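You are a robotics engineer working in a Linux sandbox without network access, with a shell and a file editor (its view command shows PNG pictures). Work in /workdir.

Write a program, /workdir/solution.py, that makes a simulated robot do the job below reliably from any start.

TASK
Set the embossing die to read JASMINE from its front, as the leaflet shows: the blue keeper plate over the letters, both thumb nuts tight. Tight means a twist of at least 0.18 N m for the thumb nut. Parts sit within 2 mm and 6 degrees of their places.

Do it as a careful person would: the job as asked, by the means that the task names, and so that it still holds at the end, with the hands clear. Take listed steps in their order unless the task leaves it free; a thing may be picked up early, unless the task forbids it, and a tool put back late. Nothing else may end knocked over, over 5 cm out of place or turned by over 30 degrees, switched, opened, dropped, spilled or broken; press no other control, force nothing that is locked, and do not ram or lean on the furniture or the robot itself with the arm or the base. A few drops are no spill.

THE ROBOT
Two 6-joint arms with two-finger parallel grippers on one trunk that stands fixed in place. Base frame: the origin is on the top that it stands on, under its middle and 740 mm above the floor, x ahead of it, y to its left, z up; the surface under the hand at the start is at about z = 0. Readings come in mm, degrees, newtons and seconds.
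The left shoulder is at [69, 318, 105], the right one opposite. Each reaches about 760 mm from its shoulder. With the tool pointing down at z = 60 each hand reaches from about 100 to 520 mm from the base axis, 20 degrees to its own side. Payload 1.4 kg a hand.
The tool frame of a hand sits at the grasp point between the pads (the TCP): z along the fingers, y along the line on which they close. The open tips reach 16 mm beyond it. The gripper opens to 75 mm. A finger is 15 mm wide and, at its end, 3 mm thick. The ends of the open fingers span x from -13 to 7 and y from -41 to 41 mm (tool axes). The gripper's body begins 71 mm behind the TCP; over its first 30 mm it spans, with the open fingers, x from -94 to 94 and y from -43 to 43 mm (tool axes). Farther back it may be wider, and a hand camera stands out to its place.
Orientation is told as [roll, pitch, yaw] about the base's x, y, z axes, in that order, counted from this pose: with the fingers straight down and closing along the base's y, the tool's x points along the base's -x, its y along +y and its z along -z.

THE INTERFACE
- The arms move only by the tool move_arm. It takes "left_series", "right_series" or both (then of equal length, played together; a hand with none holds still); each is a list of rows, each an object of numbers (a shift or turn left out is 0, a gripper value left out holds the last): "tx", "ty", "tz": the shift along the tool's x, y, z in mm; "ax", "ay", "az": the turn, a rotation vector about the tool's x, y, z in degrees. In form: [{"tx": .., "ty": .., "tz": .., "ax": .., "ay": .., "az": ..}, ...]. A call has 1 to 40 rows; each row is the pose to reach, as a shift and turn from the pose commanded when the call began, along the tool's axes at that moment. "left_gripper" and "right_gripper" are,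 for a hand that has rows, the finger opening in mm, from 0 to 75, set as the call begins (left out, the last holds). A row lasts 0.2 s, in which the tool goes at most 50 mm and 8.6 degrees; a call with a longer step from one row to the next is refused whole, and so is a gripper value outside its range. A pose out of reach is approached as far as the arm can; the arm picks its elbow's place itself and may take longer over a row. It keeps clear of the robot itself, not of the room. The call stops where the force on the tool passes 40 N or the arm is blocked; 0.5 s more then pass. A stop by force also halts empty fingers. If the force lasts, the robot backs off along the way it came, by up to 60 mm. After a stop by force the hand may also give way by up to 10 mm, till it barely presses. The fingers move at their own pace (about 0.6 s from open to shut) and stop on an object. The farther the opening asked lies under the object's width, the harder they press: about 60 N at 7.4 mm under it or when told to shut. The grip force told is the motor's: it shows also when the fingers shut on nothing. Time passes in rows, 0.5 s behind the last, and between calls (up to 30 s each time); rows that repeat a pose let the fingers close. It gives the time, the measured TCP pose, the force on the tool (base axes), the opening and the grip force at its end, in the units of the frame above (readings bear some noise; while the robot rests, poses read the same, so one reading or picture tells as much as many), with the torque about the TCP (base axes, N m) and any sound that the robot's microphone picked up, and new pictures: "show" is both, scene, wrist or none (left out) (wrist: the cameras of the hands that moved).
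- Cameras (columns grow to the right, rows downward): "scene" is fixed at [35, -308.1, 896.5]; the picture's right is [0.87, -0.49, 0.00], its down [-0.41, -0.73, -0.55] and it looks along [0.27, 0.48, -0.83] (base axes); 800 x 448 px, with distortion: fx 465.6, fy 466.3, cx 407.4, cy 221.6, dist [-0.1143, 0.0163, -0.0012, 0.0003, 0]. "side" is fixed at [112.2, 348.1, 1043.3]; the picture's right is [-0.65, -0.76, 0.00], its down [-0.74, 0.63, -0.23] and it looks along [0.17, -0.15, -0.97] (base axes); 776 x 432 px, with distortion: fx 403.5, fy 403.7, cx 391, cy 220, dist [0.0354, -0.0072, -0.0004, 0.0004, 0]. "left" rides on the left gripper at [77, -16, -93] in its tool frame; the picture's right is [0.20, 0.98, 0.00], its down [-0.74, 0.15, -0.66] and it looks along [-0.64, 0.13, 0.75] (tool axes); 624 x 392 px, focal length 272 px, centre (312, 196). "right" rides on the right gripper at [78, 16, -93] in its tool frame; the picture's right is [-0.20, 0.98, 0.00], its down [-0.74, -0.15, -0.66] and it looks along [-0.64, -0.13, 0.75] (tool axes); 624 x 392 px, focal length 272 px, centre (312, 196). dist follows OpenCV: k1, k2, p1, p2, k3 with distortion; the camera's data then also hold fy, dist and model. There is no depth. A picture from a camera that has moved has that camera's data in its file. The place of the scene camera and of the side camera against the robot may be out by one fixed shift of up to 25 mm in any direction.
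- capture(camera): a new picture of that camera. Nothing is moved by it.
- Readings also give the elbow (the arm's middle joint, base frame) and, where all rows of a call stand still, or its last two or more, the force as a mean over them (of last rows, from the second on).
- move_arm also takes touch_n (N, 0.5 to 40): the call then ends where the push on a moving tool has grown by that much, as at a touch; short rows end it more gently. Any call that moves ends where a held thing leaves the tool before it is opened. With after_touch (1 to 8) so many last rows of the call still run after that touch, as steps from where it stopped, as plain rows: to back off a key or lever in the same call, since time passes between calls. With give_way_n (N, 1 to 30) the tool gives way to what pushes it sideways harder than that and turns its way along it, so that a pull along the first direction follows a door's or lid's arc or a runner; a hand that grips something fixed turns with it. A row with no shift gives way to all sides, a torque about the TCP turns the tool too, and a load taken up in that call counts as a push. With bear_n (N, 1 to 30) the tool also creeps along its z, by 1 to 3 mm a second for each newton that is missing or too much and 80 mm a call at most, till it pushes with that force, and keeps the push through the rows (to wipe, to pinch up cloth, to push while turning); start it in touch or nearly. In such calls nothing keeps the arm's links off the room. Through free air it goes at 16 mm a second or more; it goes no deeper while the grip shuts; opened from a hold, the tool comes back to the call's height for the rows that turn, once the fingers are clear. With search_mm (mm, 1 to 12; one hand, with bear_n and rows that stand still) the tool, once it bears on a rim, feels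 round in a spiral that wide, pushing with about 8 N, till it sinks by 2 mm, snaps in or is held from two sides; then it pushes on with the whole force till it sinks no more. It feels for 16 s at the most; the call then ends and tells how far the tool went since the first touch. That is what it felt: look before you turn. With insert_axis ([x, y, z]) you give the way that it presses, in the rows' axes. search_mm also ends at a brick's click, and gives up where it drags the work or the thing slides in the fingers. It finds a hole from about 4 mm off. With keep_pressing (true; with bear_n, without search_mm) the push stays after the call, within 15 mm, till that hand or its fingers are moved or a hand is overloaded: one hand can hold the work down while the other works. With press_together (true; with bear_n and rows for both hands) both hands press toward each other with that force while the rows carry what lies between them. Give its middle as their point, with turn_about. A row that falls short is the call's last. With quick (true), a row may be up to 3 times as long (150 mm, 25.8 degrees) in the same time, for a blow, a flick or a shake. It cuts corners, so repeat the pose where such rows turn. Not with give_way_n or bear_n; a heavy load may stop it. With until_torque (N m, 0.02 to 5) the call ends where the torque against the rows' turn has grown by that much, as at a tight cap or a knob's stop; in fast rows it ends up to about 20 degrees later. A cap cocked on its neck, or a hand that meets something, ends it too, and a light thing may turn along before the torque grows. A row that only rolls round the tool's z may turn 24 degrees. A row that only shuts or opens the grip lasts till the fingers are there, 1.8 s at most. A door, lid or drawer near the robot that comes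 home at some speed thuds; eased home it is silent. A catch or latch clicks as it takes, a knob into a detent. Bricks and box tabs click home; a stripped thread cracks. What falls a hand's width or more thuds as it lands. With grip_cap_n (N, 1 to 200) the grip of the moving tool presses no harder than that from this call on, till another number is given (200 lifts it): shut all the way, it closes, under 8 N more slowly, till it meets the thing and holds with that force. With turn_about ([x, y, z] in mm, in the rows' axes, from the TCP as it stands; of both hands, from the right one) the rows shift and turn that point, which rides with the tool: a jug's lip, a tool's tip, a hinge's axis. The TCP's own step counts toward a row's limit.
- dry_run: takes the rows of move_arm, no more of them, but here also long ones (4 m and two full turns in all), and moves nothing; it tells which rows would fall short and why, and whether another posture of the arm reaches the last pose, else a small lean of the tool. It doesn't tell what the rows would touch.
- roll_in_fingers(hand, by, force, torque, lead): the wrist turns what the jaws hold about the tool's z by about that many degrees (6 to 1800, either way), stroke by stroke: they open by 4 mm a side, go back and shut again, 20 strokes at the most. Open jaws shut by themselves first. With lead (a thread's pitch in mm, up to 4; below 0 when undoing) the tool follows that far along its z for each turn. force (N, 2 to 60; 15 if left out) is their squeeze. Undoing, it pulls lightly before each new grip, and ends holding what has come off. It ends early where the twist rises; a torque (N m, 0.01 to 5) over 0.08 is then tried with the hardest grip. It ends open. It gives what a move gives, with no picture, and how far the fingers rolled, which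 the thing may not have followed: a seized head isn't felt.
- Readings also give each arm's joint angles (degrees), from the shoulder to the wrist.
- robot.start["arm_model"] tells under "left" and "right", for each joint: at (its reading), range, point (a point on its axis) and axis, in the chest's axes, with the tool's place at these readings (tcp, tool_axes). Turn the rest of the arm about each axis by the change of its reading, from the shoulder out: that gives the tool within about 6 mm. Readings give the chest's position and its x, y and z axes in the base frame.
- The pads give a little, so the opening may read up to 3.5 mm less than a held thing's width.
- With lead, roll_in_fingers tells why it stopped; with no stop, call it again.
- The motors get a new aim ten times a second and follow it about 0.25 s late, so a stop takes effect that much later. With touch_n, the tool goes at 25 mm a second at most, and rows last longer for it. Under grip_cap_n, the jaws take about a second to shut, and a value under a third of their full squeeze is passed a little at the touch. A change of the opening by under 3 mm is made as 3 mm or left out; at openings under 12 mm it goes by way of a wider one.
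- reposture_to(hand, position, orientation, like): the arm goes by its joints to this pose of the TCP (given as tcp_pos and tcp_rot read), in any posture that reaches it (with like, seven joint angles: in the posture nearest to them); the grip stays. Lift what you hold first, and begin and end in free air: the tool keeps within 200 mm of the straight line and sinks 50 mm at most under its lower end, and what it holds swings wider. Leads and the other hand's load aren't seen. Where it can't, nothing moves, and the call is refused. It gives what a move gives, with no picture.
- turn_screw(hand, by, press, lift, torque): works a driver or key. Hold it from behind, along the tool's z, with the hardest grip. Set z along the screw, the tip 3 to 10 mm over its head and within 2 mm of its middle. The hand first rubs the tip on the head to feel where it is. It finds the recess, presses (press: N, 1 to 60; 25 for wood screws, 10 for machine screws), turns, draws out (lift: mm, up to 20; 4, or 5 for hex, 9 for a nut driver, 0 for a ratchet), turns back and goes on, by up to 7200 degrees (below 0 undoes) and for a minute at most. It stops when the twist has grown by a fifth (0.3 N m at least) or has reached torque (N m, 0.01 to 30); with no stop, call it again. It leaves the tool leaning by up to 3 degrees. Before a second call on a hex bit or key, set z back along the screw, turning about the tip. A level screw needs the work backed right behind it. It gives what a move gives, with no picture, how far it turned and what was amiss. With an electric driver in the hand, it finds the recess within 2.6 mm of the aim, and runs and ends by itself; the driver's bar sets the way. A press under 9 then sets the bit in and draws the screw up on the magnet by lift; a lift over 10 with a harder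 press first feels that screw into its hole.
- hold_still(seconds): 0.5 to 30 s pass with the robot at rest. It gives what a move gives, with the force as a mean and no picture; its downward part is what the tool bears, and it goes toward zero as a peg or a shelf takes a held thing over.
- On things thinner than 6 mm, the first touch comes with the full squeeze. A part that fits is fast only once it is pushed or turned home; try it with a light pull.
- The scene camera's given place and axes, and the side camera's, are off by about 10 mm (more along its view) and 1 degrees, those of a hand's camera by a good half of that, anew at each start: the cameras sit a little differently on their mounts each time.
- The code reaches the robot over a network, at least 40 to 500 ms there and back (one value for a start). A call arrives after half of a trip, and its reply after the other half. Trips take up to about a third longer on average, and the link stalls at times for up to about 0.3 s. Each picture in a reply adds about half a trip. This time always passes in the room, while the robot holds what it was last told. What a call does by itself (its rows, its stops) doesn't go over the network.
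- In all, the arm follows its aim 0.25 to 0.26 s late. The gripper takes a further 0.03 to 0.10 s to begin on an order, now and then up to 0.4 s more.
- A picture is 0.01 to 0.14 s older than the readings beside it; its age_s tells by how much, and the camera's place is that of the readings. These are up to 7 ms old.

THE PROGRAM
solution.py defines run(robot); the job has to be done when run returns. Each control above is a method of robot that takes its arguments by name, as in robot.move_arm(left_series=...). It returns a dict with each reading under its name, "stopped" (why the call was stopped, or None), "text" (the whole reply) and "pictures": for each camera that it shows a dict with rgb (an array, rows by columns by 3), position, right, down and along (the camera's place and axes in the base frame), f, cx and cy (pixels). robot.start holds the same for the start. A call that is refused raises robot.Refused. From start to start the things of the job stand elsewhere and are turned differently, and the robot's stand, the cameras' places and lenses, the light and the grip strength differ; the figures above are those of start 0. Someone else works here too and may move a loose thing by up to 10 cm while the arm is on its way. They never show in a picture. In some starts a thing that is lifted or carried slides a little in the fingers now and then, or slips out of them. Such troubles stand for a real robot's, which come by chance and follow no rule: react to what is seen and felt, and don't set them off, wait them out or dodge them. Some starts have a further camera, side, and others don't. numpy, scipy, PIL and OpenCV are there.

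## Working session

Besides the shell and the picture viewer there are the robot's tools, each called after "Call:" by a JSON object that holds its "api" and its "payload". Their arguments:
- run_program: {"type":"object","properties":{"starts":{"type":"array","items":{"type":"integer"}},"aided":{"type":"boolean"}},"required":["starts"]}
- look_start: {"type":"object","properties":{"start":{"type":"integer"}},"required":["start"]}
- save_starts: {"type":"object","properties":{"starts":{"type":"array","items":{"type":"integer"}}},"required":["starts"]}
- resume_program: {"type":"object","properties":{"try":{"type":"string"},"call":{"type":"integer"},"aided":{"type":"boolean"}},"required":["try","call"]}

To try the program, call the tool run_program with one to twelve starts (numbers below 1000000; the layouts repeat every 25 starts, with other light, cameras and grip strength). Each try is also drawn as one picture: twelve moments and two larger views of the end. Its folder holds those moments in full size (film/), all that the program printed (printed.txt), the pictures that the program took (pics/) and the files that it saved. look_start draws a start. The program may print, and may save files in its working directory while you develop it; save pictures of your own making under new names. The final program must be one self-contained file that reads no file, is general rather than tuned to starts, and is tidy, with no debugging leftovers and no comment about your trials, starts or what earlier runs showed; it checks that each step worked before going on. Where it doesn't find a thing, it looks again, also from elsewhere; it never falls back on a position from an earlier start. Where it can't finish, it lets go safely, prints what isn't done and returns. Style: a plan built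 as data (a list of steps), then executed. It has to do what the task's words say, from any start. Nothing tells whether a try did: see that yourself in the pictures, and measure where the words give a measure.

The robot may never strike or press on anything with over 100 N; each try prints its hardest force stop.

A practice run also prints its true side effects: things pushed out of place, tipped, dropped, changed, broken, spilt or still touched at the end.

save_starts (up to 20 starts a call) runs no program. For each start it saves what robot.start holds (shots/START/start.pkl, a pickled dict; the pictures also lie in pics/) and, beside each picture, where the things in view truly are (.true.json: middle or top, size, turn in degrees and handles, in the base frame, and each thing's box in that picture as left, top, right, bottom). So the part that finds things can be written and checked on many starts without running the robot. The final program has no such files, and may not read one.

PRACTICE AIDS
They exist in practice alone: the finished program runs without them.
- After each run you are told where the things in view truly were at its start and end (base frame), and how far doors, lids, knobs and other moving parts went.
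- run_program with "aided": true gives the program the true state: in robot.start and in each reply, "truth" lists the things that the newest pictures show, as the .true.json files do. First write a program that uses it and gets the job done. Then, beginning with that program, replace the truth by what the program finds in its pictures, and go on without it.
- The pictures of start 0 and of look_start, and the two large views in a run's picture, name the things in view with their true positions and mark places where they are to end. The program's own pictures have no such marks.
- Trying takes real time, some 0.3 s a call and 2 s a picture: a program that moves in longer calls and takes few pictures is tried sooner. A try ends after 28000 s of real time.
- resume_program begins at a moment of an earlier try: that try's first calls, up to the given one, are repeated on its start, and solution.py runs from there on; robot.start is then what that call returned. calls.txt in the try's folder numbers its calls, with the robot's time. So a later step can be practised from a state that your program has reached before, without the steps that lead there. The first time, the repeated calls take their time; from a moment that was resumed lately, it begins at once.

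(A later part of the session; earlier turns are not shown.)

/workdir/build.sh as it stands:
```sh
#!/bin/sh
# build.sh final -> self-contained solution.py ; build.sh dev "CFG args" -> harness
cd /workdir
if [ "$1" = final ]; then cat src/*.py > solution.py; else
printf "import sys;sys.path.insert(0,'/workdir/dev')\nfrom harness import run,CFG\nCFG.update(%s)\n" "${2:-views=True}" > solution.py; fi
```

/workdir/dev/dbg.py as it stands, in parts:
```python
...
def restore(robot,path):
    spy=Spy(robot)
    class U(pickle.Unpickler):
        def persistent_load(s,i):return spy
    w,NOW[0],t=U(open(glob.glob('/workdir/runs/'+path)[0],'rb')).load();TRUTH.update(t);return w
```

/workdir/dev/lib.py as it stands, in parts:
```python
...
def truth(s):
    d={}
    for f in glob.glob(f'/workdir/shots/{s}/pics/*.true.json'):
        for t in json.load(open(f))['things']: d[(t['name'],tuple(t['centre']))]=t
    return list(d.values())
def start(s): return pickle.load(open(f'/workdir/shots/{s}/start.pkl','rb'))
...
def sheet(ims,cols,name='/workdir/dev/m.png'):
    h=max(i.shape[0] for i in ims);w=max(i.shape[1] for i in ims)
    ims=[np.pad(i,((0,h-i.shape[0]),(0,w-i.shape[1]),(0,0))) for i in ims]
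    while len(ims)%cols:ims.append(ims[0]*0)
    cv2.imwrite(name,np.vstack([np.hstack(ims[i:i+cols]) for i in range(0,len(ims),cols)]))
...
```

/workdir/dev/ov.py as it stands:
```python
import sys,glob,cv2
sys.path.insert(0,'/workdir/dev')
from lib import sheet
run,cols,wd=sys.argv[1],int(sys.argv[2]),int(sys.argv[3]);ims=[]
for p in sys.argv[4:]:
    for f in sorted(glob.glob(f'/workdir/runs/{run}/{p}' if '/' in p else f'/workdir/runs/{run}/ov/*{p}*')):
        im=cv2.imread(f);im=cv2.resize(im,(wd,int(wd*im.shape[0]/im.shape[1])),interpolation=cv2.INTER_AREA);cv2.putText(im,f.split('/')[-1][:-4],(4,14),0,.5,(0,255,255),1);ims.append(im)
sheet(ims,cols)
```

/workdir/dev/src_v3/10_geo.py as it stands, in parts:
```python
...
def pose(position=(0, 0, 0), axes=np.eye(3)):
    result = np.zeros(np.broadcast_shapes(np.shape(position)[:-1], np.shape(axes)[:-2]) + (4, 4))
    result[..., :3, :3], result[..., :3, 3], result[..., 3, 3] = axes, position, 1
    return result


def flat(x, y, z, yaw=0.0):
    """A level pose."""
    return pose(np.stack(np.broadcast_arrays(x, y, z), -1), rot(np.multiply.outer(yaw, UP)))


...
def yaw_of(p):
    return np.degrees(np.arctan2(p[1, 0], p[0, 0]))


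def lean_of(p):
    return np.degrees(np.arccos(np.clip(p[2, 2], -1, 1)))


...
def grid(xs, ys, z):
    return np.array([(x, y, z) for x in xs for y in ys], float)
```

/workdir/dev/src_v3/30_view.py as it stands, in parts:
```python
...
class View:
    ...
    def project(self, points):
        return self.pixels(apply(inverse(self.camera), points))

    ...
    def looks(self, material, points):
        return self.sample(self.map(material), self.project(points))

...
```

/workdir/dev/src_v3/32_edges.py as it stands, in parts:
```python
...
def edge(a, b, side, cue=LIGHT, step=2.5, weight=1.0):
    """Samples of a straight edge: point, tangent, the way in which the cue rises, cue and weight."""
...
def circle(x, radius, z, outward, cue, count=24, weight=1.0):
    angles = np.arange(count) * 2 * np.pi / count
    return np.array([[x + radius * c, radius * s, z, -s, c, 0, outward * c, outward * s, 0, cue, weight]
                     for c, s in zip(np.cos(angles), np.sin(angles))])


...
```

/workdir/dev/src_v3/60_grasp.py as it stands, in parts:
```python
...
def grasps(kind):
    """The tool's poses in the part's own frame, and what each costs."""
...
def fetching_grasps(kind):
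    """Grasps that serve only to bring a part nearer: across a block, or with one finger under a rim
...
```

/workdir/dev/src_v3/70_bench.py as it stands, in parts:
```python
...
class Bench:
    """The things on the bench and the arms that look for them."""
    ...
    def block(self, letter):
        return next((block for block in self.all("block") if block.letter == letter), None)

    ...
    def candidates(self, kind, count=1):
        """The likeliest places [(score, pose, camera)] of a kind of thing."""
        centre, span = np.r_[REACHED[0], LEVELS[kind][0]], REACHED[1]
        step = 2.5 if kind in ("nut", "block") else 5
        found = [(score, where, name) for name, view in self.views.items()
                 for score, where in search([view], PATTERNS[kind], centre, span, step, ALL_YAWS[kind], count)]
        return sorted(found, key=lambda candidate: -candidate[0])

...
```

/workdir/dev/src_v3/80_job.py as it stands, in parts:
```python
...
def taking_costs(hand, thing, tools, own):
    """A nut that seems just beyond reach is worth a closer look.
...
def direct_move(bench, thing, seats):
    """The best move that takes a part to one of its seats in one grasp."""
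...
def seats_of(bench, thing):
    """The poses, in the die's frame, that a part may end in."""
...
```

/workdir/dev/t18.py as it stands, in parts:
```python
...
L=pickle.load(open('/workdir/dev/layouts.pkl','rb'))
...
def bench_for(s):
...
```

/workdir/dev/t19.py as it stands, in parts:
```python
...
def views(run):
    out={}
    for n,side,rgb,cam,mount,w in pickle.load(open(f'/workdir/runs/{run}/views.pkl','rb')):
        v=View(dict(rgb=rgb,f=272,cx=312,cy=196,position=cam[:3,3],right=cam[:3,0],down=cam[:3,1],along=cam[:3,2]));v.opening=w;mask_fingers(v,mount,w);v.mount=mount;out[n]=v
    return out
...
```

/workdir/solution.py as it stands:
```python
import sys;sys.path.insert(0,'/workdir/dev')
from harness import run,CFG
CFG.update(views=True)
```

```bash
cd /workdir && sed -n 165,185p src/50_hand.py; grep -n "STANCES" -A6 src/3[245]*.py | head -40; grep -n "def lying" -A6 src/*.py; cat dev/dbg.py | head -70
```

```text
        ends = np.concatenate([self.command[None], poses])
        parts = (np.linalg.norm(gap(ends[:-1], ends[1:]).reshape(-1, 2, 3), axis=2) / (48, 8.3)).max(1) // 1 + 1
        poses = [moved(a, gap(a, b) * (k + 1) / n) for a, b, n in zip(ends, ends[1:], parts) for k in range(int(n))]
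        for first in range(0, len(poses), 40):
            part = np.array(poses[first:first + 40])
            steps = inverse(self.command) @ part
            rows = [dict(zip(("tx", "ty", "tz", "ax", "ay", "az"), row))
                    for row in np.c_[steps[:, :3, 3], rot_vector(steps)].tolist()]
            reply = self.robot.move_arm(**{f"{self.side}_series": rows}, **options)
            self.command = part[-1]
            self.note(reply)
            if reply["stopped"] or "out of reach" in reply["text"]:
                self.anchored = False
                self.shyness = min(24.0, self.shyness + 6 * ("would meet" in reply["text"]))
                if reply["stopped"] and "blocked" not in reply["stopped"] and not may_stop:
                    raise Trouble(f"the {self.side} arm was stopped: {reply['stopped']}")
                if norm(gap(self.reading, poses[-1])[:3]) > 16 and not may_stop:
                    raise Unreachable(f"the {self.side} arm falls short")
                return reply["stopped"]
        return None

src/34_shapes.py:152:STANCES = {"block": [((0, 0, 0), 15, 0), ((0, 90, 0), 8, 1), ((99.6, 0, 0), 10.7, 1), ((180, 0, 0), 15, 2)],
src/34_shapes.py-153-           "nut": [((0, 0, 0), 12, 0), ((50.5, 0, 0), 14.6, 1), ((90, 0, 0), 14.2, 1), ((180, 0, 0), 6, 2)]}
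src/34_shapes.py-154-
src/34_shapes.py-155-
src/34_shapes.py-156-def lying(kind, axes, middle):
src/34_shapes.py-157-    """A part's pose with these axes and its middle at a point."""
src/34_shapes.py-158-    return pose(middle - MIDDLES[kind] * axes[..., 2], axes)
src/34_shapes.py:156:def lying(kind, axes, middle):
src/34_shapes.py-157-    """A part's pose with these axes and its middle at a point."""
src/34_shapes.py-158-    return pose(middle - MIDDLES[kind] * axes[..., 2], axes)
src/34_shapes.py-159-
src/34_shapes.py-160-
# dev-only hooks: log calls, fits and overlays into the run folder
import lib,os
from lib import *
OUT=open('out.txt','w');LOG=[];T0=time.time()
def say(*a): print(f'[{NOW[0]}|{NOW[1]:.0f}s]',*a,file=OUT,flush=True)
NOW=[0,0.];TRUTH={}
class Spy:
    def __init__(s,r):s.r=r;s.start=r.start;s.Refused=r.Refused;s.keep(r.start)
    def keep(s,res):
        for t in res.get('truth') or []:
            k=t['name'] if 'nut' not in t['name'] else None
            if k:TRUTH[k]=t
        if res.get('truth'):TRUTH['nuts']=[t for t in res['truth'] if 'nut' in t['name']]
    def __getattr__(s,n):
        f=getattr(s.r,n)
        def g(**kw):
            res=f(**kw);NOW[0]+=1;NOW[1]=res.get('t',NOW[1]);s.keep(res)
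            if res.get('stopped'):say('STOPPED',n,res['stopped'])
            LOG.append((NOW[0],n,{k:v for k,v in kw.items() if 'series' not in k},{k:v for k,v in res.items() if k not in('pictures','truth')}))
            return res
        return g
def overlay(tag,v,items,sc=2,box=None):
    os.makedirs('ov',exist_ok=True);cv2.imwrite(f'ov/{NOW[0]:04d}_{tag}.jpg',draw(v,items,sc,.6,box),[1,88])
def tt(name):
    t=TRUTH.get(name);return t and (t['centre'],t['yaw'],t['tilt'],t['foot_top_z'])
def extra(res): return ' | '.join(l for l in res['text'].split('\n') if l and not l.startswith(('left_','right_','chest','t:')))[:400]
def save(): pickle.dump(LOG,open('log.pkl','wb'));say('real',time.time()-T0,'cpu',time.process_time())
STATE=[]
_note=lib.Hand.note
def note(s,reply):
    _note(s,reply);STATE.append((NOW[0],s.side,s.command,s.reading,s.anchored,reply.get(s.side+'_mean force'),s.force,s.torque,s.width))
lib.Hand.note=note
def save(): pickle.dump((LOG,STATE),open('log.pkl','wb'));say('real',time.time()-T0,'cpu',time.process_time())
class _P(pickle.Pickler):
    def persistent_id(s,o): return 'robot' if isinstance(o,Spy) else None
def checkpoint(w,name):
    with open(f'ck_{name}_{NOW[0]}.pkl','wb') as f:_P(f).dump((w,NOW[0],TRUTH))
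def restore(robot,path):
    spy=Spy(robot)
    class U(pickle.Unpickler):
        def persistent_load(s,i):return spy
    w,NOW[0],t=U(open(glob.glob('/workdir/runs/'+path)[0],'rb')).load();TRUTH.update(t);return w
```

```bash
cd /workdir && rm -f dev/m.png; python3 dev/ov.py 064_start126 6 310 'pics/5[4-9]*_left.png' 'pics/6[0-9]*_left.png'; sed -n '535,700p' runs/064_start126/calls.txt | awk '{printf "%s:%s%s ", $1,$2, ($4=="move_arm"?"":"R")}' | head -c 1500
```

```text
535:1460.1 536:1461.7 537:1463.7 538:1466.0 539:1466.8 540:1475.2 541:1475.9 542:1477.4 543:1479.4 544:1482.3 545:1485.3 546:1486.1 547:1487.6 548:1490.2 549:1493.4 550:1496.0 551:1497.6 552:1499.3 553:1500.7 554:1501.4 555:1510.0 556:1510.7 557:1512.1 558:1514.0 559:1514.8 560:1518.1 561:1518.8 562:1522.1 563:1522.9 564:1524.4 565:1527.0 566:1528.0 567:1530.5 568:1531.7 569:1533.7 570:1535.7 571:1536.4 572:1543.5 573:1544.2 574:1546.2 575:1548.1 576:1551.1 577:1554.0 578:1554.8 579:1558.1 580:1558.8 581:1560.3 582:1562.9 583:1563.9 584:1566.4 585:1567.6 586:1569.6 587:1571.5 588:1572.2 589:1582.4 590:1583.2 591:1584.6 592:1586.5 593:1589.5 594:1592.5 595:1593.2 596:1594.7 597:1597.3 598:1598.4 599:1601.0 600:1602.2 601:1604.1 602:1605.6 603:1606.4 604:1615.1 605:1615.8 606:1617.2 607:1619.2 608:1622.2 609:1625.1 610:1625.9 611:1627.4 612:1629.9 613:1630.9 614:1633.5 615:1634.6 616:1636.6 617:1638.5 618:1639.2 619:1646.6 620:1647.3 621:1648.7 622:1650.7 623:1653.7 624:1654.4 625:1655.9 626:1658.6 627:1659.6 628:1662.1 629:1663.3 630:1665.3 631:1667.2 632:1668.0 633:1675.2 634:1676.0 635:1677.4 636:1679.4 637:1682.3 638:1685.3 639:1686.1 640:1687.6 641:1688.6 642:1690.0 643:1692.6 644:1693.6 645:1696.3 646:1697.9 647:1699.7 648:1701.6 649:1702.3 650:1709.6 651:1710.4 652:1711.8 653:1713.8 654:1716.7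 655:1719.7 656:1720.4 657:1723.8 658:1726.7 659:1727.5 660:1728.8 661:1731.7 662:1732.5 663:1734.0 664:1736.6 665:1737.6 666:1740.2 667:1741.3 668:1743.3 669:1744.8 670:1747.2 671:
```

View /workdir/dev/m.png

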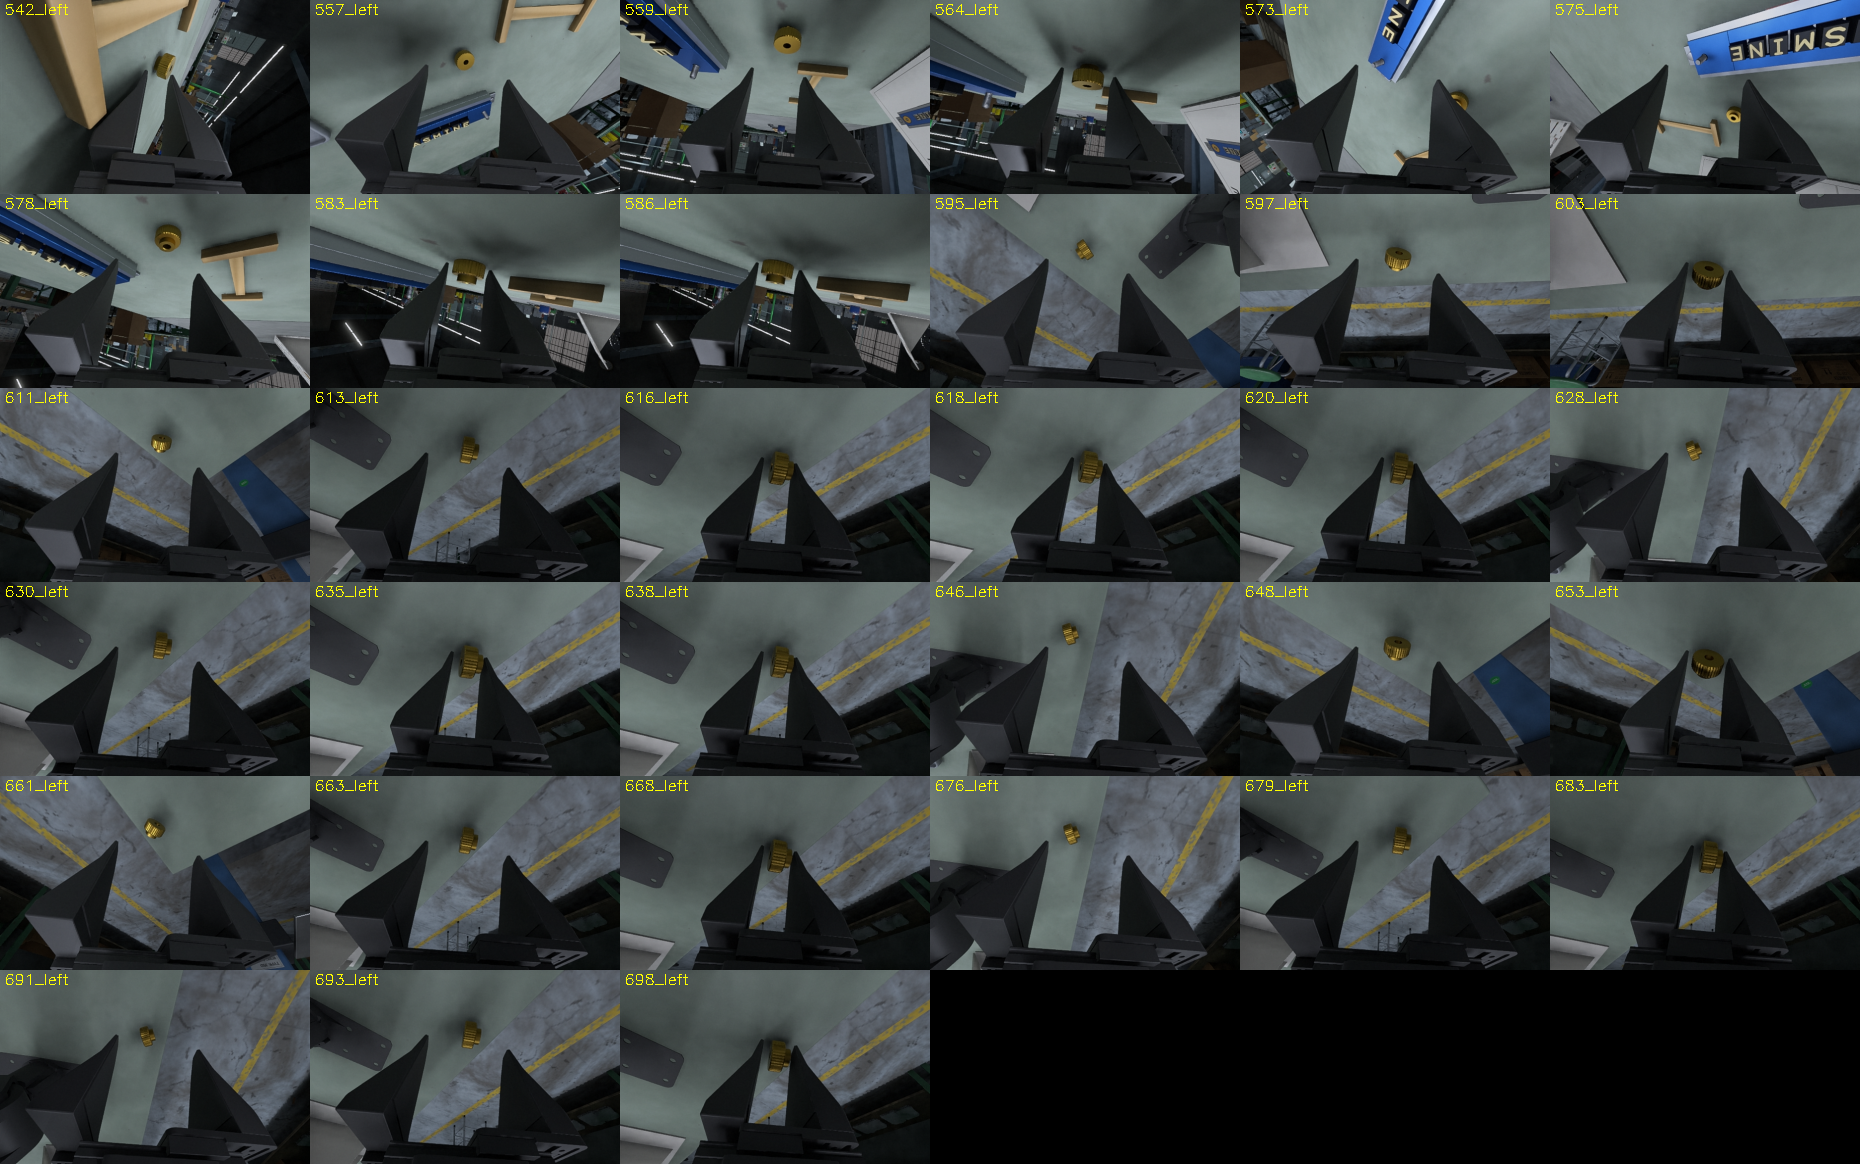

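```bash
cd /workdir && cat > dev/t80.py <<'E'
from t18 import *
print([(t['centre'],t['name']) for t in L[19]['things'] if 'nut' in t['name'] or 'plate' in t['name']],L[19]['die'])
b=bench_for(19)
for c in WORD:
    th=b.block(c);th.seat=seats_of(b,th)[0];th.pose=b.die.pose@th.seat
pl=b.all('plate')[0];pl.seat=seats_of(b,pl)[0];pl.pose=b.die.pose@pl.seat
for shy in (0,6,12,24):
  for n,p in zip(b.all('nut'),((131,168),(101,30))):
    n.pose=flat(*p,0,0)
  for n in b.all('nut'):
    o=[]
    for h in b.hands:
        h.shyness=shy
        for G in (lib.grasps('nut'),lib.fetching_grasps('nut')):
            c=lib.taking_costs(h,n,*G);o.append(f'{h.side[0]} {c.min():.1f} n={np.isfinite(c).sum()}')
    print(shy,n.pose[:2,3],*o,'direct %.1f'%direct_move(b,n,seats_of(b,n)).cost,sep='  ')
E
cd dev && python3 t80.py; cd ..; ls runs/064_start169/pics | grep png | tr '\n' ' ' | head -c 1800
```

```text
[([202.0, -40.0, 18.0], 'keeper plate'), ([131.0, 168.0, 9.0], 'thumb nut'), ([101.0, 30.0, 9.0], 'thumb nut'), ([202.0, -40.0, 7.0], 'plate rest')] (np.int64(312), np.int64(226), np.float64(-135.0))
0  [131. 168.]  l 0.8 n=51  l inf n=0  r 1.2 n=66  r 3.9 n=7  direct 1.8
0  [101.  30.]  l 0.8 n=40  l 4.4 n=1  r 0.8 n=35  r inf n=0  direct 1.7
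6  [131. 168.]  l 0.8 n=43  l inf n=0  r 1.2 n=57  r 3.9 n=7  direct 1.8
6  [101.  30.]  l 0.8 n=40  l 4.4 n=1  r 0.8 n=35  r inf n=0  direct 1.7
12  [131. 168.]  l 0.8 n=36  l inf n=0  r 1.2 n=49  r 3.9 n=7  direct 1.8
12  [101.  30.]  l 0.8 n=40  l 4.4 n=1  r 0.8 n=35  r inf n=0  direct 1.7
24  [131. 168.]  l 0.9 n=15  l inf n=0  r 1.6 n=23  r 3.9 n=7  direct 1.8
24  [101.  30.]  l 0.8 n=40  l inf n=0  r 0.8 n=35  r inf n=0  direct 1.7
000_left.png 000_right.png 000_scene.png 000_side.png 006_scene.png 007_side.png 011_left.png 013_left.png 014_left.png 017_left.png 020_left.png 023_left.png 026_left.png 029_left.png 032_left.png 039_right.png 042_right.png 043_right.png 046_right.png 049_right.png 052_right.png 056_right.png 059_right.png 063_left.png 066_left.png 070_left.png 073_left.png 076_left.png 079_left.png 083_right.png 087_left.png 092_left.png 099_left.png 103_left.png 107_left.png 114_left.png 120_left.png 124_left.png 129_left.png 131_left.png 141_left.png 143_left.png 146_left.png 151_left.png 155_left.png 162_left.png 164_left.png 170_left.png 174_left.png 181_left.png 184_left.png 194_left.png 197_left.png 201_left.png 205_left.png 210_left.png 216_left.png 221_left.png 225_left.png 229_left.png 237_left.png 240_left.png 243_left.png 247_left.png 252_left.png 256_left.png 263_left.png 265_left.png 269_left.png 273_left.png 277_left.png 283_left.png 286_left.png 294_left.png 296_left.png 300_left.png 304_left.png 306_left.png 309_left.png 321_right.png 323_right.png 326_right.png 330_right.png 334_right.png 337_right.png 
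```

```bash
cd /workdir && rm -f dev/m.png; python3 dev/ov.py 064_start169 3 620 'pics/00[67]*.png' 'pics/0[789]*.png' 
```

```text
(no output)
```

View /workdir/dev/m.png

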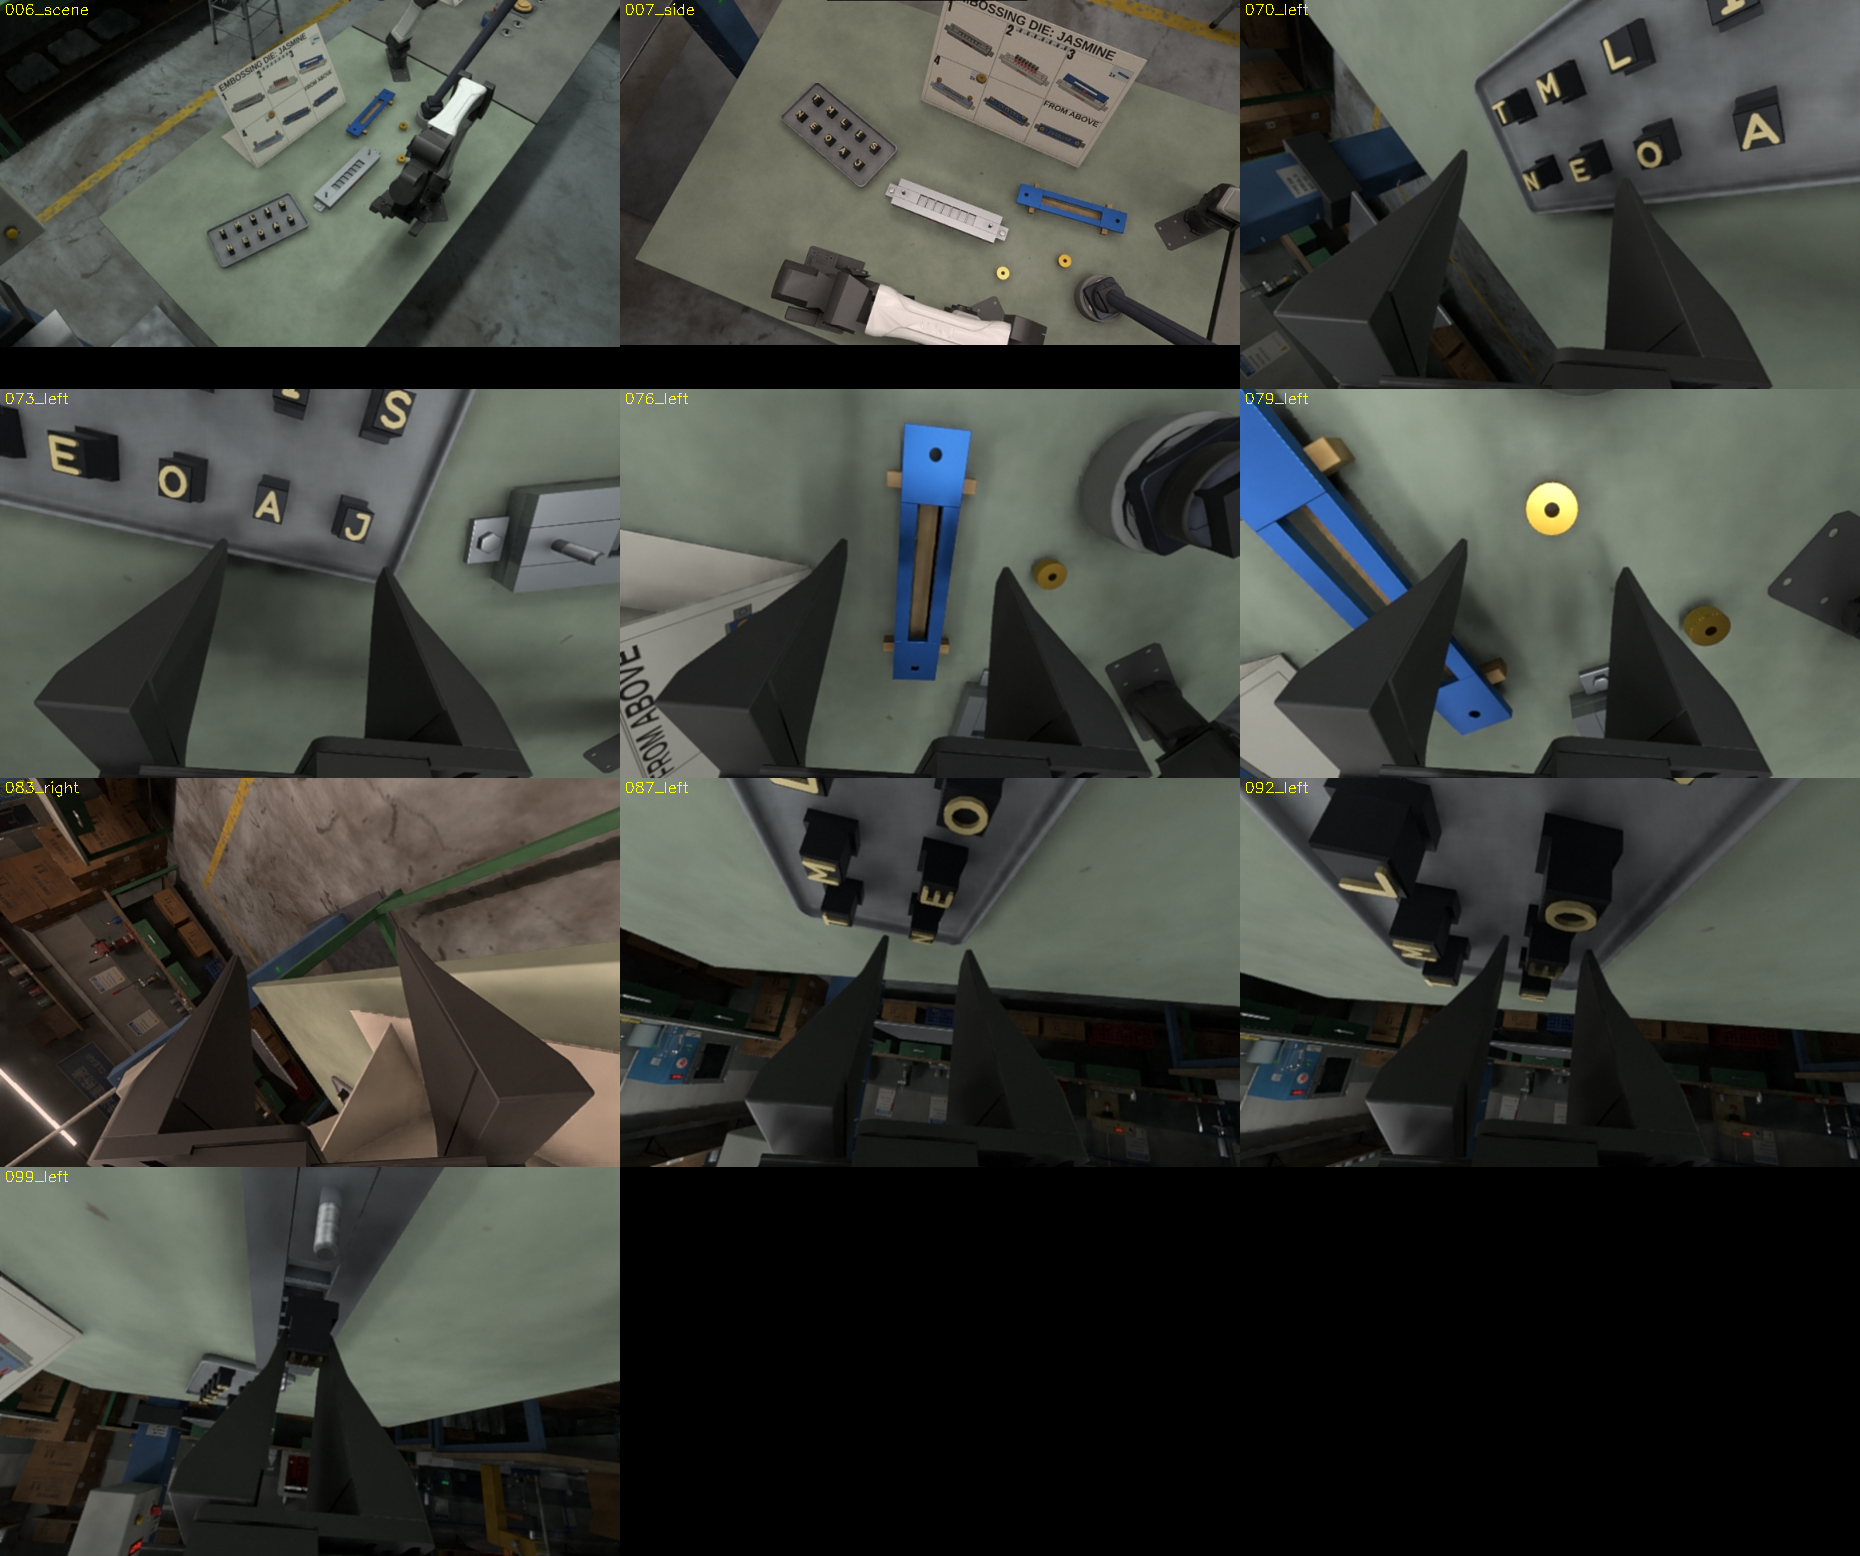

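```bash
cd /workdir
./build.sh dev "views=True,stop='set'"; tail -5 runs/064_start169/calls.txt
```

```text
285 811.6 s move_arm
286 812.4 s move_arm
287 828.5 s move_arm
288 829.3 s move_arm
289 839.5 s move_arm
```

Call:
{"api": "run_program", "payload": {"starts": [169], "aided": true}}

```text
start 169: the program ran to its end; ended at 183 s after 61 calls; force stops 0; side effects: none; picture: runs/065_start169/film.png
truly, at the start (base frame, mm): letter j block middle [495.0, 373.0, 19.0], turned -154.0 degrees; letter a block middle [539.0, 394.0, 19.0], turned -154.0 degrees; letter s block middle [520.0, 322.0, 19.0], turned -154.0 degrees; letter m block middle [649.0, 385.0, 19.0], turned -154.0 degrees; letter i block middle [563.0, 343.0, 19.0], turned -154.0 degrees; letter n block middle [668.0, 456.0, 19.0], turned -154.0 degrees; letter e block middle [625.0, 435.0, 19.0], turned -154.0 degrees; keeper plate middle [202.0, -40.0, 18.0], turned -130.0 degrees; thumb nut middle [131.0, 168.0, 9.0], turned -160.0 degrees; thumb nut middle [101.0, 30.0, 9.0], turned -112.0 degrees; leaflet middle [503.0, -41.0, 133.0], turned -139.0 degrees; plate rest middle [202.0, -40.0, 7.0], turned -130.0 degrees
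truly, at the end (base frame, mm): letter j block middle [495.0, 373.0, 19.0], turned -154.0 degrees; letter a block middle [539.0, 394.0, 19.0], turned -154.0 degrees; letter s block middle [520.0, 322.0, 19.0], turned -154.0 degrees; letter m block middle [649.0, 385.0, 19.0], turned -154.0 degrees; letter i block middle [563.0, 343.0, 19.0], turned -154.0 degrees; letter n block middle [668.0, 456.0, 19.0], turned -154.0 degrees; letter e block middle [625.0, 435.0, 19.0], turned -154.0 degrees; keeper plate middle [202.0, -40.0, 18.0], turned -130.0 degrees; thumb nut middle [131.0, 168.0, 9.0], turned -160.0 degrees; thumb nut middle [101.0, 30.0, 9.0], turned -112.0 degrees; leaflet middle [503.0, -41.0, 133.0], turned -139.0 degrees; letter o block middle [582.0, 414.0, 19.0], turned -154.0 degrees; letter tray middle [594.0, 389.0, 7.0], turned -154.0 degrees; letter l block middle [606.0, 364.0, 19.0], turned -154.0 degrees
```

```bash
cd /workdir && grep -v "play\|mount " runs/065_start169/out.txt | cut -c1-260 | tail -22; cat > dev/t81.py <<'E'
import os;os.chdir('/tmp')
from harness import *
class R:pass
r=R();r.start=start(8);r.Refused=Exception
b,_=restore(r,sys.argv[1])
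for t in b.things:print(t,t.pose[:3,3].round(),round(yaw_of(t.pose)),round(lean_of(t.pose)),t.margin,t.fallen) if t.kind!='block' else 0
print([(round(s,2),w[:2,3].round().tolist(),n) for s,w,n in b.candidates('nut',4)])
E
cd dev; python3 t81.py '065_start169/ck_set*'
```

```text
[24|68s] spot l die 28 [ 1.    1.13  0.52 -0.8  -0.53  0.32] 0.88 562 [311. 228.  24.] 45 
[32|90s] spot r die 70 [ 5.31  4.85 -0.02  0.07  0.15  1.26] 0.70 401 [317. 232.  24.] 46 
[34|96s] spot r die 70 [ 0.14  0.04  0.01 -0.16 -0.1  -0.03] 0.76 477 [317. 233.  24.] 46 
[36|102s] spot r die 70 [-0.21 -0.4   0.3   0.06  0.12  0.01] 0.77 499 [317. 232.  24.] 46 
[38|112s] spot r die 28 [-0.84 -0.04 -0.44 -0.06  0.18  0.44] 0.61 414 [316. 233.  24.] 46 
[41|119s] spot r die 28 [-0.49  0.17 -0.92  0.34  0.09 -0.12] 0.63 415 [316. 232.  24.] 46 
[43|126s] spot r die 28 [-0.28  0.56  0.45 -0.03  0.05  0.07] 0.80 540 [316. 233.  24.] 46 
[43|126s] front 1 {1: np.float32(0.36303058), -1: 0}
[43|126s] done: find the die and its front
[43|126s] ===== find the letters, the plate and the nuts
[46|138s] spot l tray 150 [ 0. 10.  0.  0.  0.  0.] None [595. 405.   0.] 28 ([594.0, 389.0, 7.0], -154.0, 0)
[54|161s] tray [('J', 495, 386, -155, 0), ('A', 538, 407, -155, 0), ('S', 520, 335, -149, 0), ('M', 650, 400, -155, 0), ('I', 563, 357, -155, 0), ('N', 667, 473, -155, 0), ('E', 623, 451, -152, 0), ('T', 692, 423, -155, 0), ('O', 580, 429, -149, 0), ('L', 606,
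[54|161s] leaflet [(array([506., -12.]), -138)] ([503.0, -41.0, 133.0], -139.0, 0, [0.0, 265.0])
[56|168s] spot l plate 150 [-2.75 -5.59  1.05 -0.15  0.47 -1.48] 0.68 257 [207. -41.  14.] 51 ([202.0, -40.0, 18.0], -130.0, 0)
[58|173s] spot l nut 150 [-4.76 -1.45 -1.    0.65 -0.93  0.01] 0.92 65 [108.  29.   0.] 0 [([131.0, 168.0, 9.0], -160.0, 0), ([101.0, 30.0, 9.0], -112.0, 0)]
[61|183s] spot r nut 150 NONE 0.27 21 [ 790. -160.    0.] 0 [([131.0, 168.0, 9.0], -160.0, 0), ([101.0, 30.0, 9.0], -112.0, 0)]
[61|183s] fallen? nut 150 [(53, [953.0, -194.0, 14.0], 0.68, 61), (53, [930.0, -218.0, 14.0], 0.64, 58), (53, [912.0, -237.0, 15.0], 0.55, 49)] [([131.0, 168.0, 9.0], -160.0, 0), ([101.0, 30.0, 9.0], -112.0, 0)]
[61|183s] done: find the letters, the plate and the nuts
[61|183s] ===== fetch the far parts
[61|183s] done: fetch the far parts
[61|183s] ===== set the letter E
[61|183s] real 155.81543064117432 cpu 44.8535369
stand [0. 0. 0.] 0 0 0.0 False
die [316. 233.  24.] -134 0 0 False
tray [595. 405.   0.] 28 0 0 False
plate [207. -41.  14.] -129 0 0 False
leaflet [506. -12.   0.] -138 0 20 False
rest [207. -41.   0.] 51 0 0.0 False
nut [108.  29.   0.] 0 0 0 False
nut [ 946. -187.    7.] 14 53 0 True
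[(0.97, [112.0, 30.0], 'side'), (0.91, [100.0, 32.0], 'scene'), (0.68, [790.0, -160.0], 'scene'), (0.61, [660.0, -402.0], 'side'), (0.53, [140.0, 172.0], 'side'), (0.53, [825.0, -120.0], 'scene'), (0.51, [560.0, -510.0], 'side'), (0.5, [868.0, -78.0], 'scene')]
```

```bash
cd /workdir && cat src/30_view.py src/35_patterns.py; ls shots | tr '\n' ' '; rm -f dev/m.png; python3 dev/ov.py 065_start169 1 900 fallen
```

```text
# ---------------------------------------------------------------- pictures

def ramp(values, low, high):
    return np.clip((values - low) / (high - low), 0, 1).astype(np.float32)


class View:
    """A picture with its camera, and maps that tell how much each pixel looks like each material.
    Its softened copy has glare as a fourth colour."""

    def __init__(self, picture, camera=None):
        self.rgb = np.asarray(picture["rgb"], np.float32)
        self.focal = np.array([picture["f"], picture.get("fy", picture["f"])], float)
        self.centre = np.array([picture["cx"], picture["cy"]], float) - 0.5
        self.dist = np.resize(np.r_[np.ravel(picture.get("dist", [])), np.zeros(5)], 5)
        told = pose(picture["position"], np.array([picture[k] for k in ("right", "down", "along")]).T)
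        self.camera = told if camera is None else camera
        self.clear = np.ones(self.rgb.shape[:2], np.float32)
        self.soft = cv2.GaussianBlur(np.dstack([self.rgb, 100 * ramp(self.rgb[..., 0], 232, 255)]), (0, 0), 0.7)
        self.maps = {}

    def pixels(self, points):
        """Pixels of points that are given in the camera's own axes."""
        depth = np.maximum(points[..., 2], 1e-3)
        x, y = points[..., 0] / depth, points[..., 1] / depth
        if self.dist.any():
            k1, k2, p1, p2, k3 = self.dist
            r = np.minimum(x * x + y * y, 2.0)
            gain = 1 + r * (k1 + r * (k2 + r * k3))
            x, y = x * gain + 2 * p1 * x * y + p2 * (r + 2 * x * x), y * gain + p1 * (r + 2 * y * y) + 2 * p2 * x * y
        return np.clip(np.stack([x, y], -1) * self.focal + self.centre, -1e4, 1e4)

    def project(self, points):
        return self.pixels(apply(inverse(self.camera), points))

    def strike(self, pixels):
        """Leave out the part of the picture that these pixels span."""
        cv2.fillConvexPoly(self.clear, cv2.convexHull(np.rint(pixels).astype(np.int32)), 0)
        self.maps = {}

    @staticmethod
    def sample(image, pixels):
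        pixels = np.asarray(pixels, np.float32)
        table = pixels if pixels.ndim == 3 else pixels.reshape(1, -1, 2)
        values = cv2.remap(image, table, None, cv2.INTER_LINEAR)
        return values if pixels.ndim == 3 else values[0]

    def looks(self, material, points):
        return self.sample(self.map(material), self.project(points))

    def shows(self, points, around):
        """Which points are in view together with the level square round them."""
        return np.min([self.looks("clear", points + step) for step in grid(*[(-around, around)] * 2, 0)], 0) > 0.5

    def map(self, material):
        if not self.maps:
            self.sort_colours()
        return self.clear if material == "clear" else self.maps[material]

    def sort_colours(self):
        """Colours count against that of the green top, which cancels the camera's cast."""
        log = cv2.GaussianBlur(np.log(self.soft + 10), (0, 0), 0.6)
        red, blue, light = log[..., 0] - log[..., 1], log[..., 2] - log[..., 1], log[..., 1]
        green = -(red + blue) / 2
        lit = (light > np.percentile(light, 35)) & (np.abs(red - blue) < 0.25) & (green < 0.2)
        top = lit & (green > np.percentile(green[lit], 90) - 0.035)
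        red, blue, light = red - np.median(red[top]), blue - np.median(blue[top]), light - np.median(light[top])
        table = 1 - ramp(np.hypot(red, blue), 0.045, 0.11)
        yellow = ramp(red - blue, 0.06, 0.2) * ramp(light, -1.8, -1.3)
        brightest = cv2.dilate(np.where(yellow > 0.5, np.minimum(light, -0.1), -2).astype(np.float32), np.ones((9, 9)))
        glare = self.soft[..., 3] / 100 * ramp(light, 0.05, 0.15)
        thin = ramp(cv2.morphologyEx(light, cv2.MORPH_TOPHAT, np.ones((13, 13))), 0.2, 0.45)
        plain = (1 - table) * (1 - ramp(np.hypot(red - 0.09, blue - 0.12), 0.14, 0.25))
        golden = ramp(-blue, 0.3, 0.6) * ramp(-red - 0.45 * blue, -0.25, -0.1) * ramp(red, 0, 0.1)
        maps = {"table": table,
                "grey": plain * ramp(blue - red, -0.04, 0.0) * ramp(light, -1.25, -0.85),
                "paper": plain * ramp(red - blue, -0.03, 0.02) * ramp(light, -0.6, -0.25) - 0.35,
                "blue": ramp(blue - red, 0.35, 0.7),
                "brass": np.maximum(glare, golden),
                "red": ramp(red + np.minimum(blue, 0), 0.2, 0.45),
                "dark": 1 - ramp(light, -1.15, -0.6),
                "ink": np.maximum(yellow * ramp(light - brightest, -0.7, -0.2), glare * thin)}
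        self.maps = {name: (values * self.clear).astype(np.float32) for name, values in maps.items()}


def search(views, pattern, centre, span, step, yaws, count=1, apart=40.0):
    """The best places [(score, pose)] of a pattern on the level of a centre and within span of it.
    A pattern is a list of (material, weight, points at one height)."""
    reach = int(max(np.linalg.norm(points[:, :2], axis=1).max() for _, _, points in pattern) / step) + 2
    half = np.ceil(np.broadcast_to(span, 2) / step).astype(int)
    xs, ys = (centre[k] + step * np.arange(-half[k] - reach, half[k] + reach + 1) for k in (0, 1))
    cells = np.stack(np.meshgrid(xs, ys, centre[2:], indexing="ij"), -1)[:, :, 0]
    layers = [sum(view.looks(material, cells + points[0, 2] * UP) for view in views) for material, _, points in pattern]
    best = np.full(tuple(2 * half + 1), -np.inf)
    best_yaw = np.zeros_like(best)
    for yaw in yaws:
        score = 0
        for layer, (_, weight, points) in zip(layers, pattern):
            kernel = np.zeros((2 * reach + 1,) * 2, np.float32)
            at = np.rint(points @ rot((0, 0, yaw)).T / step).astype(int) + reach
            np.add.at(kernel, (at[:, 0], at[:, 1]), weight / len(points))
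            score = score + cv2.matchTemplate(layer, kernel, cv2.TM_CCORR)
        best_yaw[score > best] = yaw
        best = np.maximum(best, score)
    xs, ys = xs[reach:-reach], ys[reach:-reach]
    found = []
    for _ in range(count):
        i, j = np.unravel_index(np.argmax(best), best.shape)
        found.append((float(best[i, j]), flat(xs[i], ys[j], centre[2], best_yaw[i, j])))
        best[np.hypot(xs[:, None] - xs[i], ys[None] - ys[j]) < apart] = -np.inf
    return found


def patch(half_x, half_y, z, hole=(0, 0), step=3.0):
    """Points that fill a level rectangle, but for one in its middle."""
    points = grid(*(np.linspace(-h, h, int(2 * h / step) + 1) if h else [0] for h in (half_x, half_y)), z)
    return points[(np.abs(points[:, 0]) >= hole[0]) | (np.abs(points[:, 1]) >= hole[1])]


def ring(inner, outer, z):
    points = patch(outer, outer, z, step=1.5)
    radius = np.linalg.norm(points[:, :2], axis=1)
    return points[(radius >= inner) & (radius <= outer)]


# ---------------------------------------------------------------- how the things look from afar

def leaflet_line(z, x0, x1):
    """Points across the leaning leaflet at one height, on both sides of its middle."""
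    xs = np.arange(x0, x1, 6.0)
    return grid(np.r_[-xs, xs], [(z - 133) * 0.49], z)


def letter_pattern(letter):
    points = patch(7, 8, LETTER_TOP, step=0.7)
    distance = stroke_distance(letter, points)
    return [("ink", 1, points[distance < 1]), ("ink", -1, points[distance > 2])]


PATTERNS = {
    "die": [("grey", 0.6, patch(122, 29, -2)), ("grey", 0.1, patch(138, 10, -19, hole=(128, 99))),
            ("table", 0.35, patch(120, 56, -14, hole=(999, 40))), ("table", 0.15, patch(168, 40, -14, hole=(150, 99))),
            ("table", -0.5, patch(122, 29, -2)), ("grey", -0.2, patch(120, 50, -14, hole=(999, 38)))],
    "tray": [("grey", 0.45, patch(136, 64, 10)), ("table", -0.5, patch(136, 64, 10)),
             ("table", 0.55, patch(160, 87, 7, hole=(146, 73))), ("dark", 0.2, patch(105, 40, 20)),
             ("clear", -0.55, patch(150, 78, 8))],
    "plate": [("blue", 0.8, patch(122, 22, 8, hole=(74, 12))), ("blue", -0.3, patch(66, 4, 6)),
              ("blue", -0.6, patch(142, 44, 6, hole=(130, 31))), ("table", 0.2, patch(142, 48, -4, hole=(132, 36)))],
    "nut": [("brass", 0.7, ring(4, 12, 14)), ("brass", -0.7, ring(24, 32, 10)), ("table", 0.3, ring(24, 36, 10))],
    "block": [("dark", 0.8, patch(7, 8, 24, step=1.5)), ("ink", 1, patch(5, 6, LETTER_TOP, step=1.5)),
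              ("dark", -0.6, ring(24, 30, 14)), ("ink", -1, ring(11, 16, LETTER_TOP))],
    "fallen block": [("dark", 1, ring(0, 9, 0)), ("dark", -1, ring(24, 32, 0))],
    "fallen nut": [("brass", 1, ring(0, 9, 0)), ("brass", -1, ring(24, 32, 0))],
    "leaflet": [("paper", 0.2, leaflet_line(z, 0, 205)) for z in (8, 70, 135, 200, 259)]
               + [("paper", -0.1, leaflet_line(z, 218, 250)) for z in (40, 135, 230)]
               + [("paper", -0.25, leaflet_line(282, 0, 205)), ("table", 0.25, leaflet_line(-14, 0, 205))],
    **{letter: letter_pattern(letter) for letter in STROKES},
}
LEVELS = {"die": (DIE_TOP,), "tray": (0,), "plate": (14, 0), "nut": (0,), "block": (2,), "leaflet": (0,)}


0 1 10 11 12 13 14 15 16 17 18 19 2 20 21 22 23 24 26 27 3 30 32 37 4 40 41 42 45 5 51 52 53 55 57 58 6 60 62 65 66 67 7 8 9 
```

View /workdir/dev/m.png

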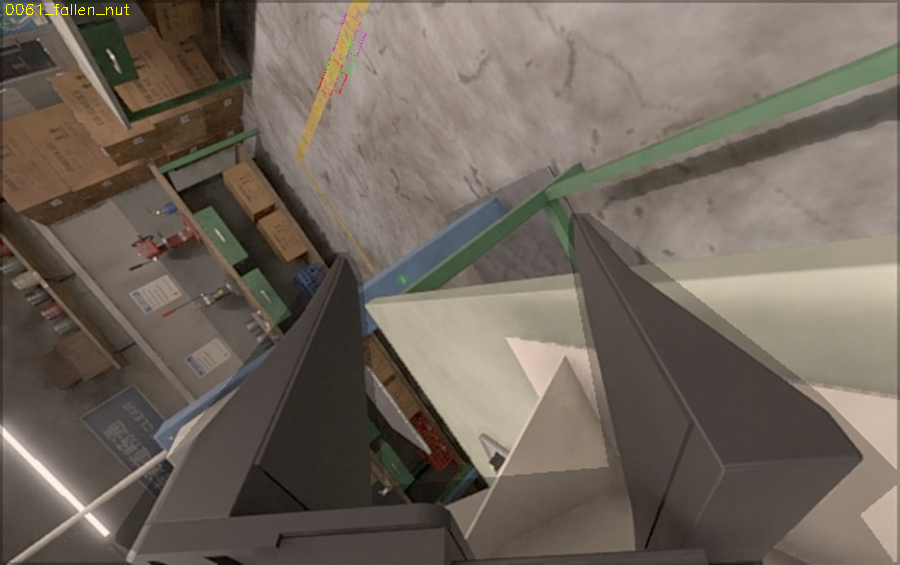

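```bash
cd /workdir && cp -r src dev/src_before_outline && cat > dev/t82.py <<'E'
import os;os.chdir('/tmp')
from harness import *
class R:pass
ims=[]
def outline(views):
    places=grid(range(-300,1100,10),range(-700,1000,10),0).reshape(140,170,3)
    bare=np.max([view.looks('table',places) for view in views],0)>0.6
    _,labels=cv2.connectedComponents(cv2.morphologyEx(bare.astype(np.uint8),cv2.MORPH_OPEN,np.ones((3,3))))
    top=labels==1+np.argmax(np.bincount(labels.ravel())[1:])
    return cv2.convexHull(places[top][:,:2].astype(np.float32)),bare,top
for s in sorted(int(x) for x in os.listdir('/workdir/shots'))[int(sys.argv[1]):int(sys.argv[2])]:
    r=R();r.start=start(s);b=Bench(r)
    H,bare,top=outline(b.views.values())
    v=b.views['scene'];im=np.ascontiguousarray(v.rgb[...,::-1].astype(np.uint8))
    P=H[:,0];pts=np.vstack([np.linspace(a,c,20) for a,c in zip(P,np.roll(P,1,0))])
    for p in v.project(np.c_[pts,0*pts[:,0]]):cv2.circle(im,tuple(int(x) for x in p),3,(0,0,255),-1)
    im=cv2.resize(im,(300,168),interpolation=cv2.INTER_AREA);cv2.putText(im,f'{s} {len(b.views)}',(4,14),0,.5,(0,255,255),1);ims.append(im)
sheet(ims,6)
E
rm -f dev/m.png; cd dev; python3 t82.py 0 48
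```

```text
(no output)
```

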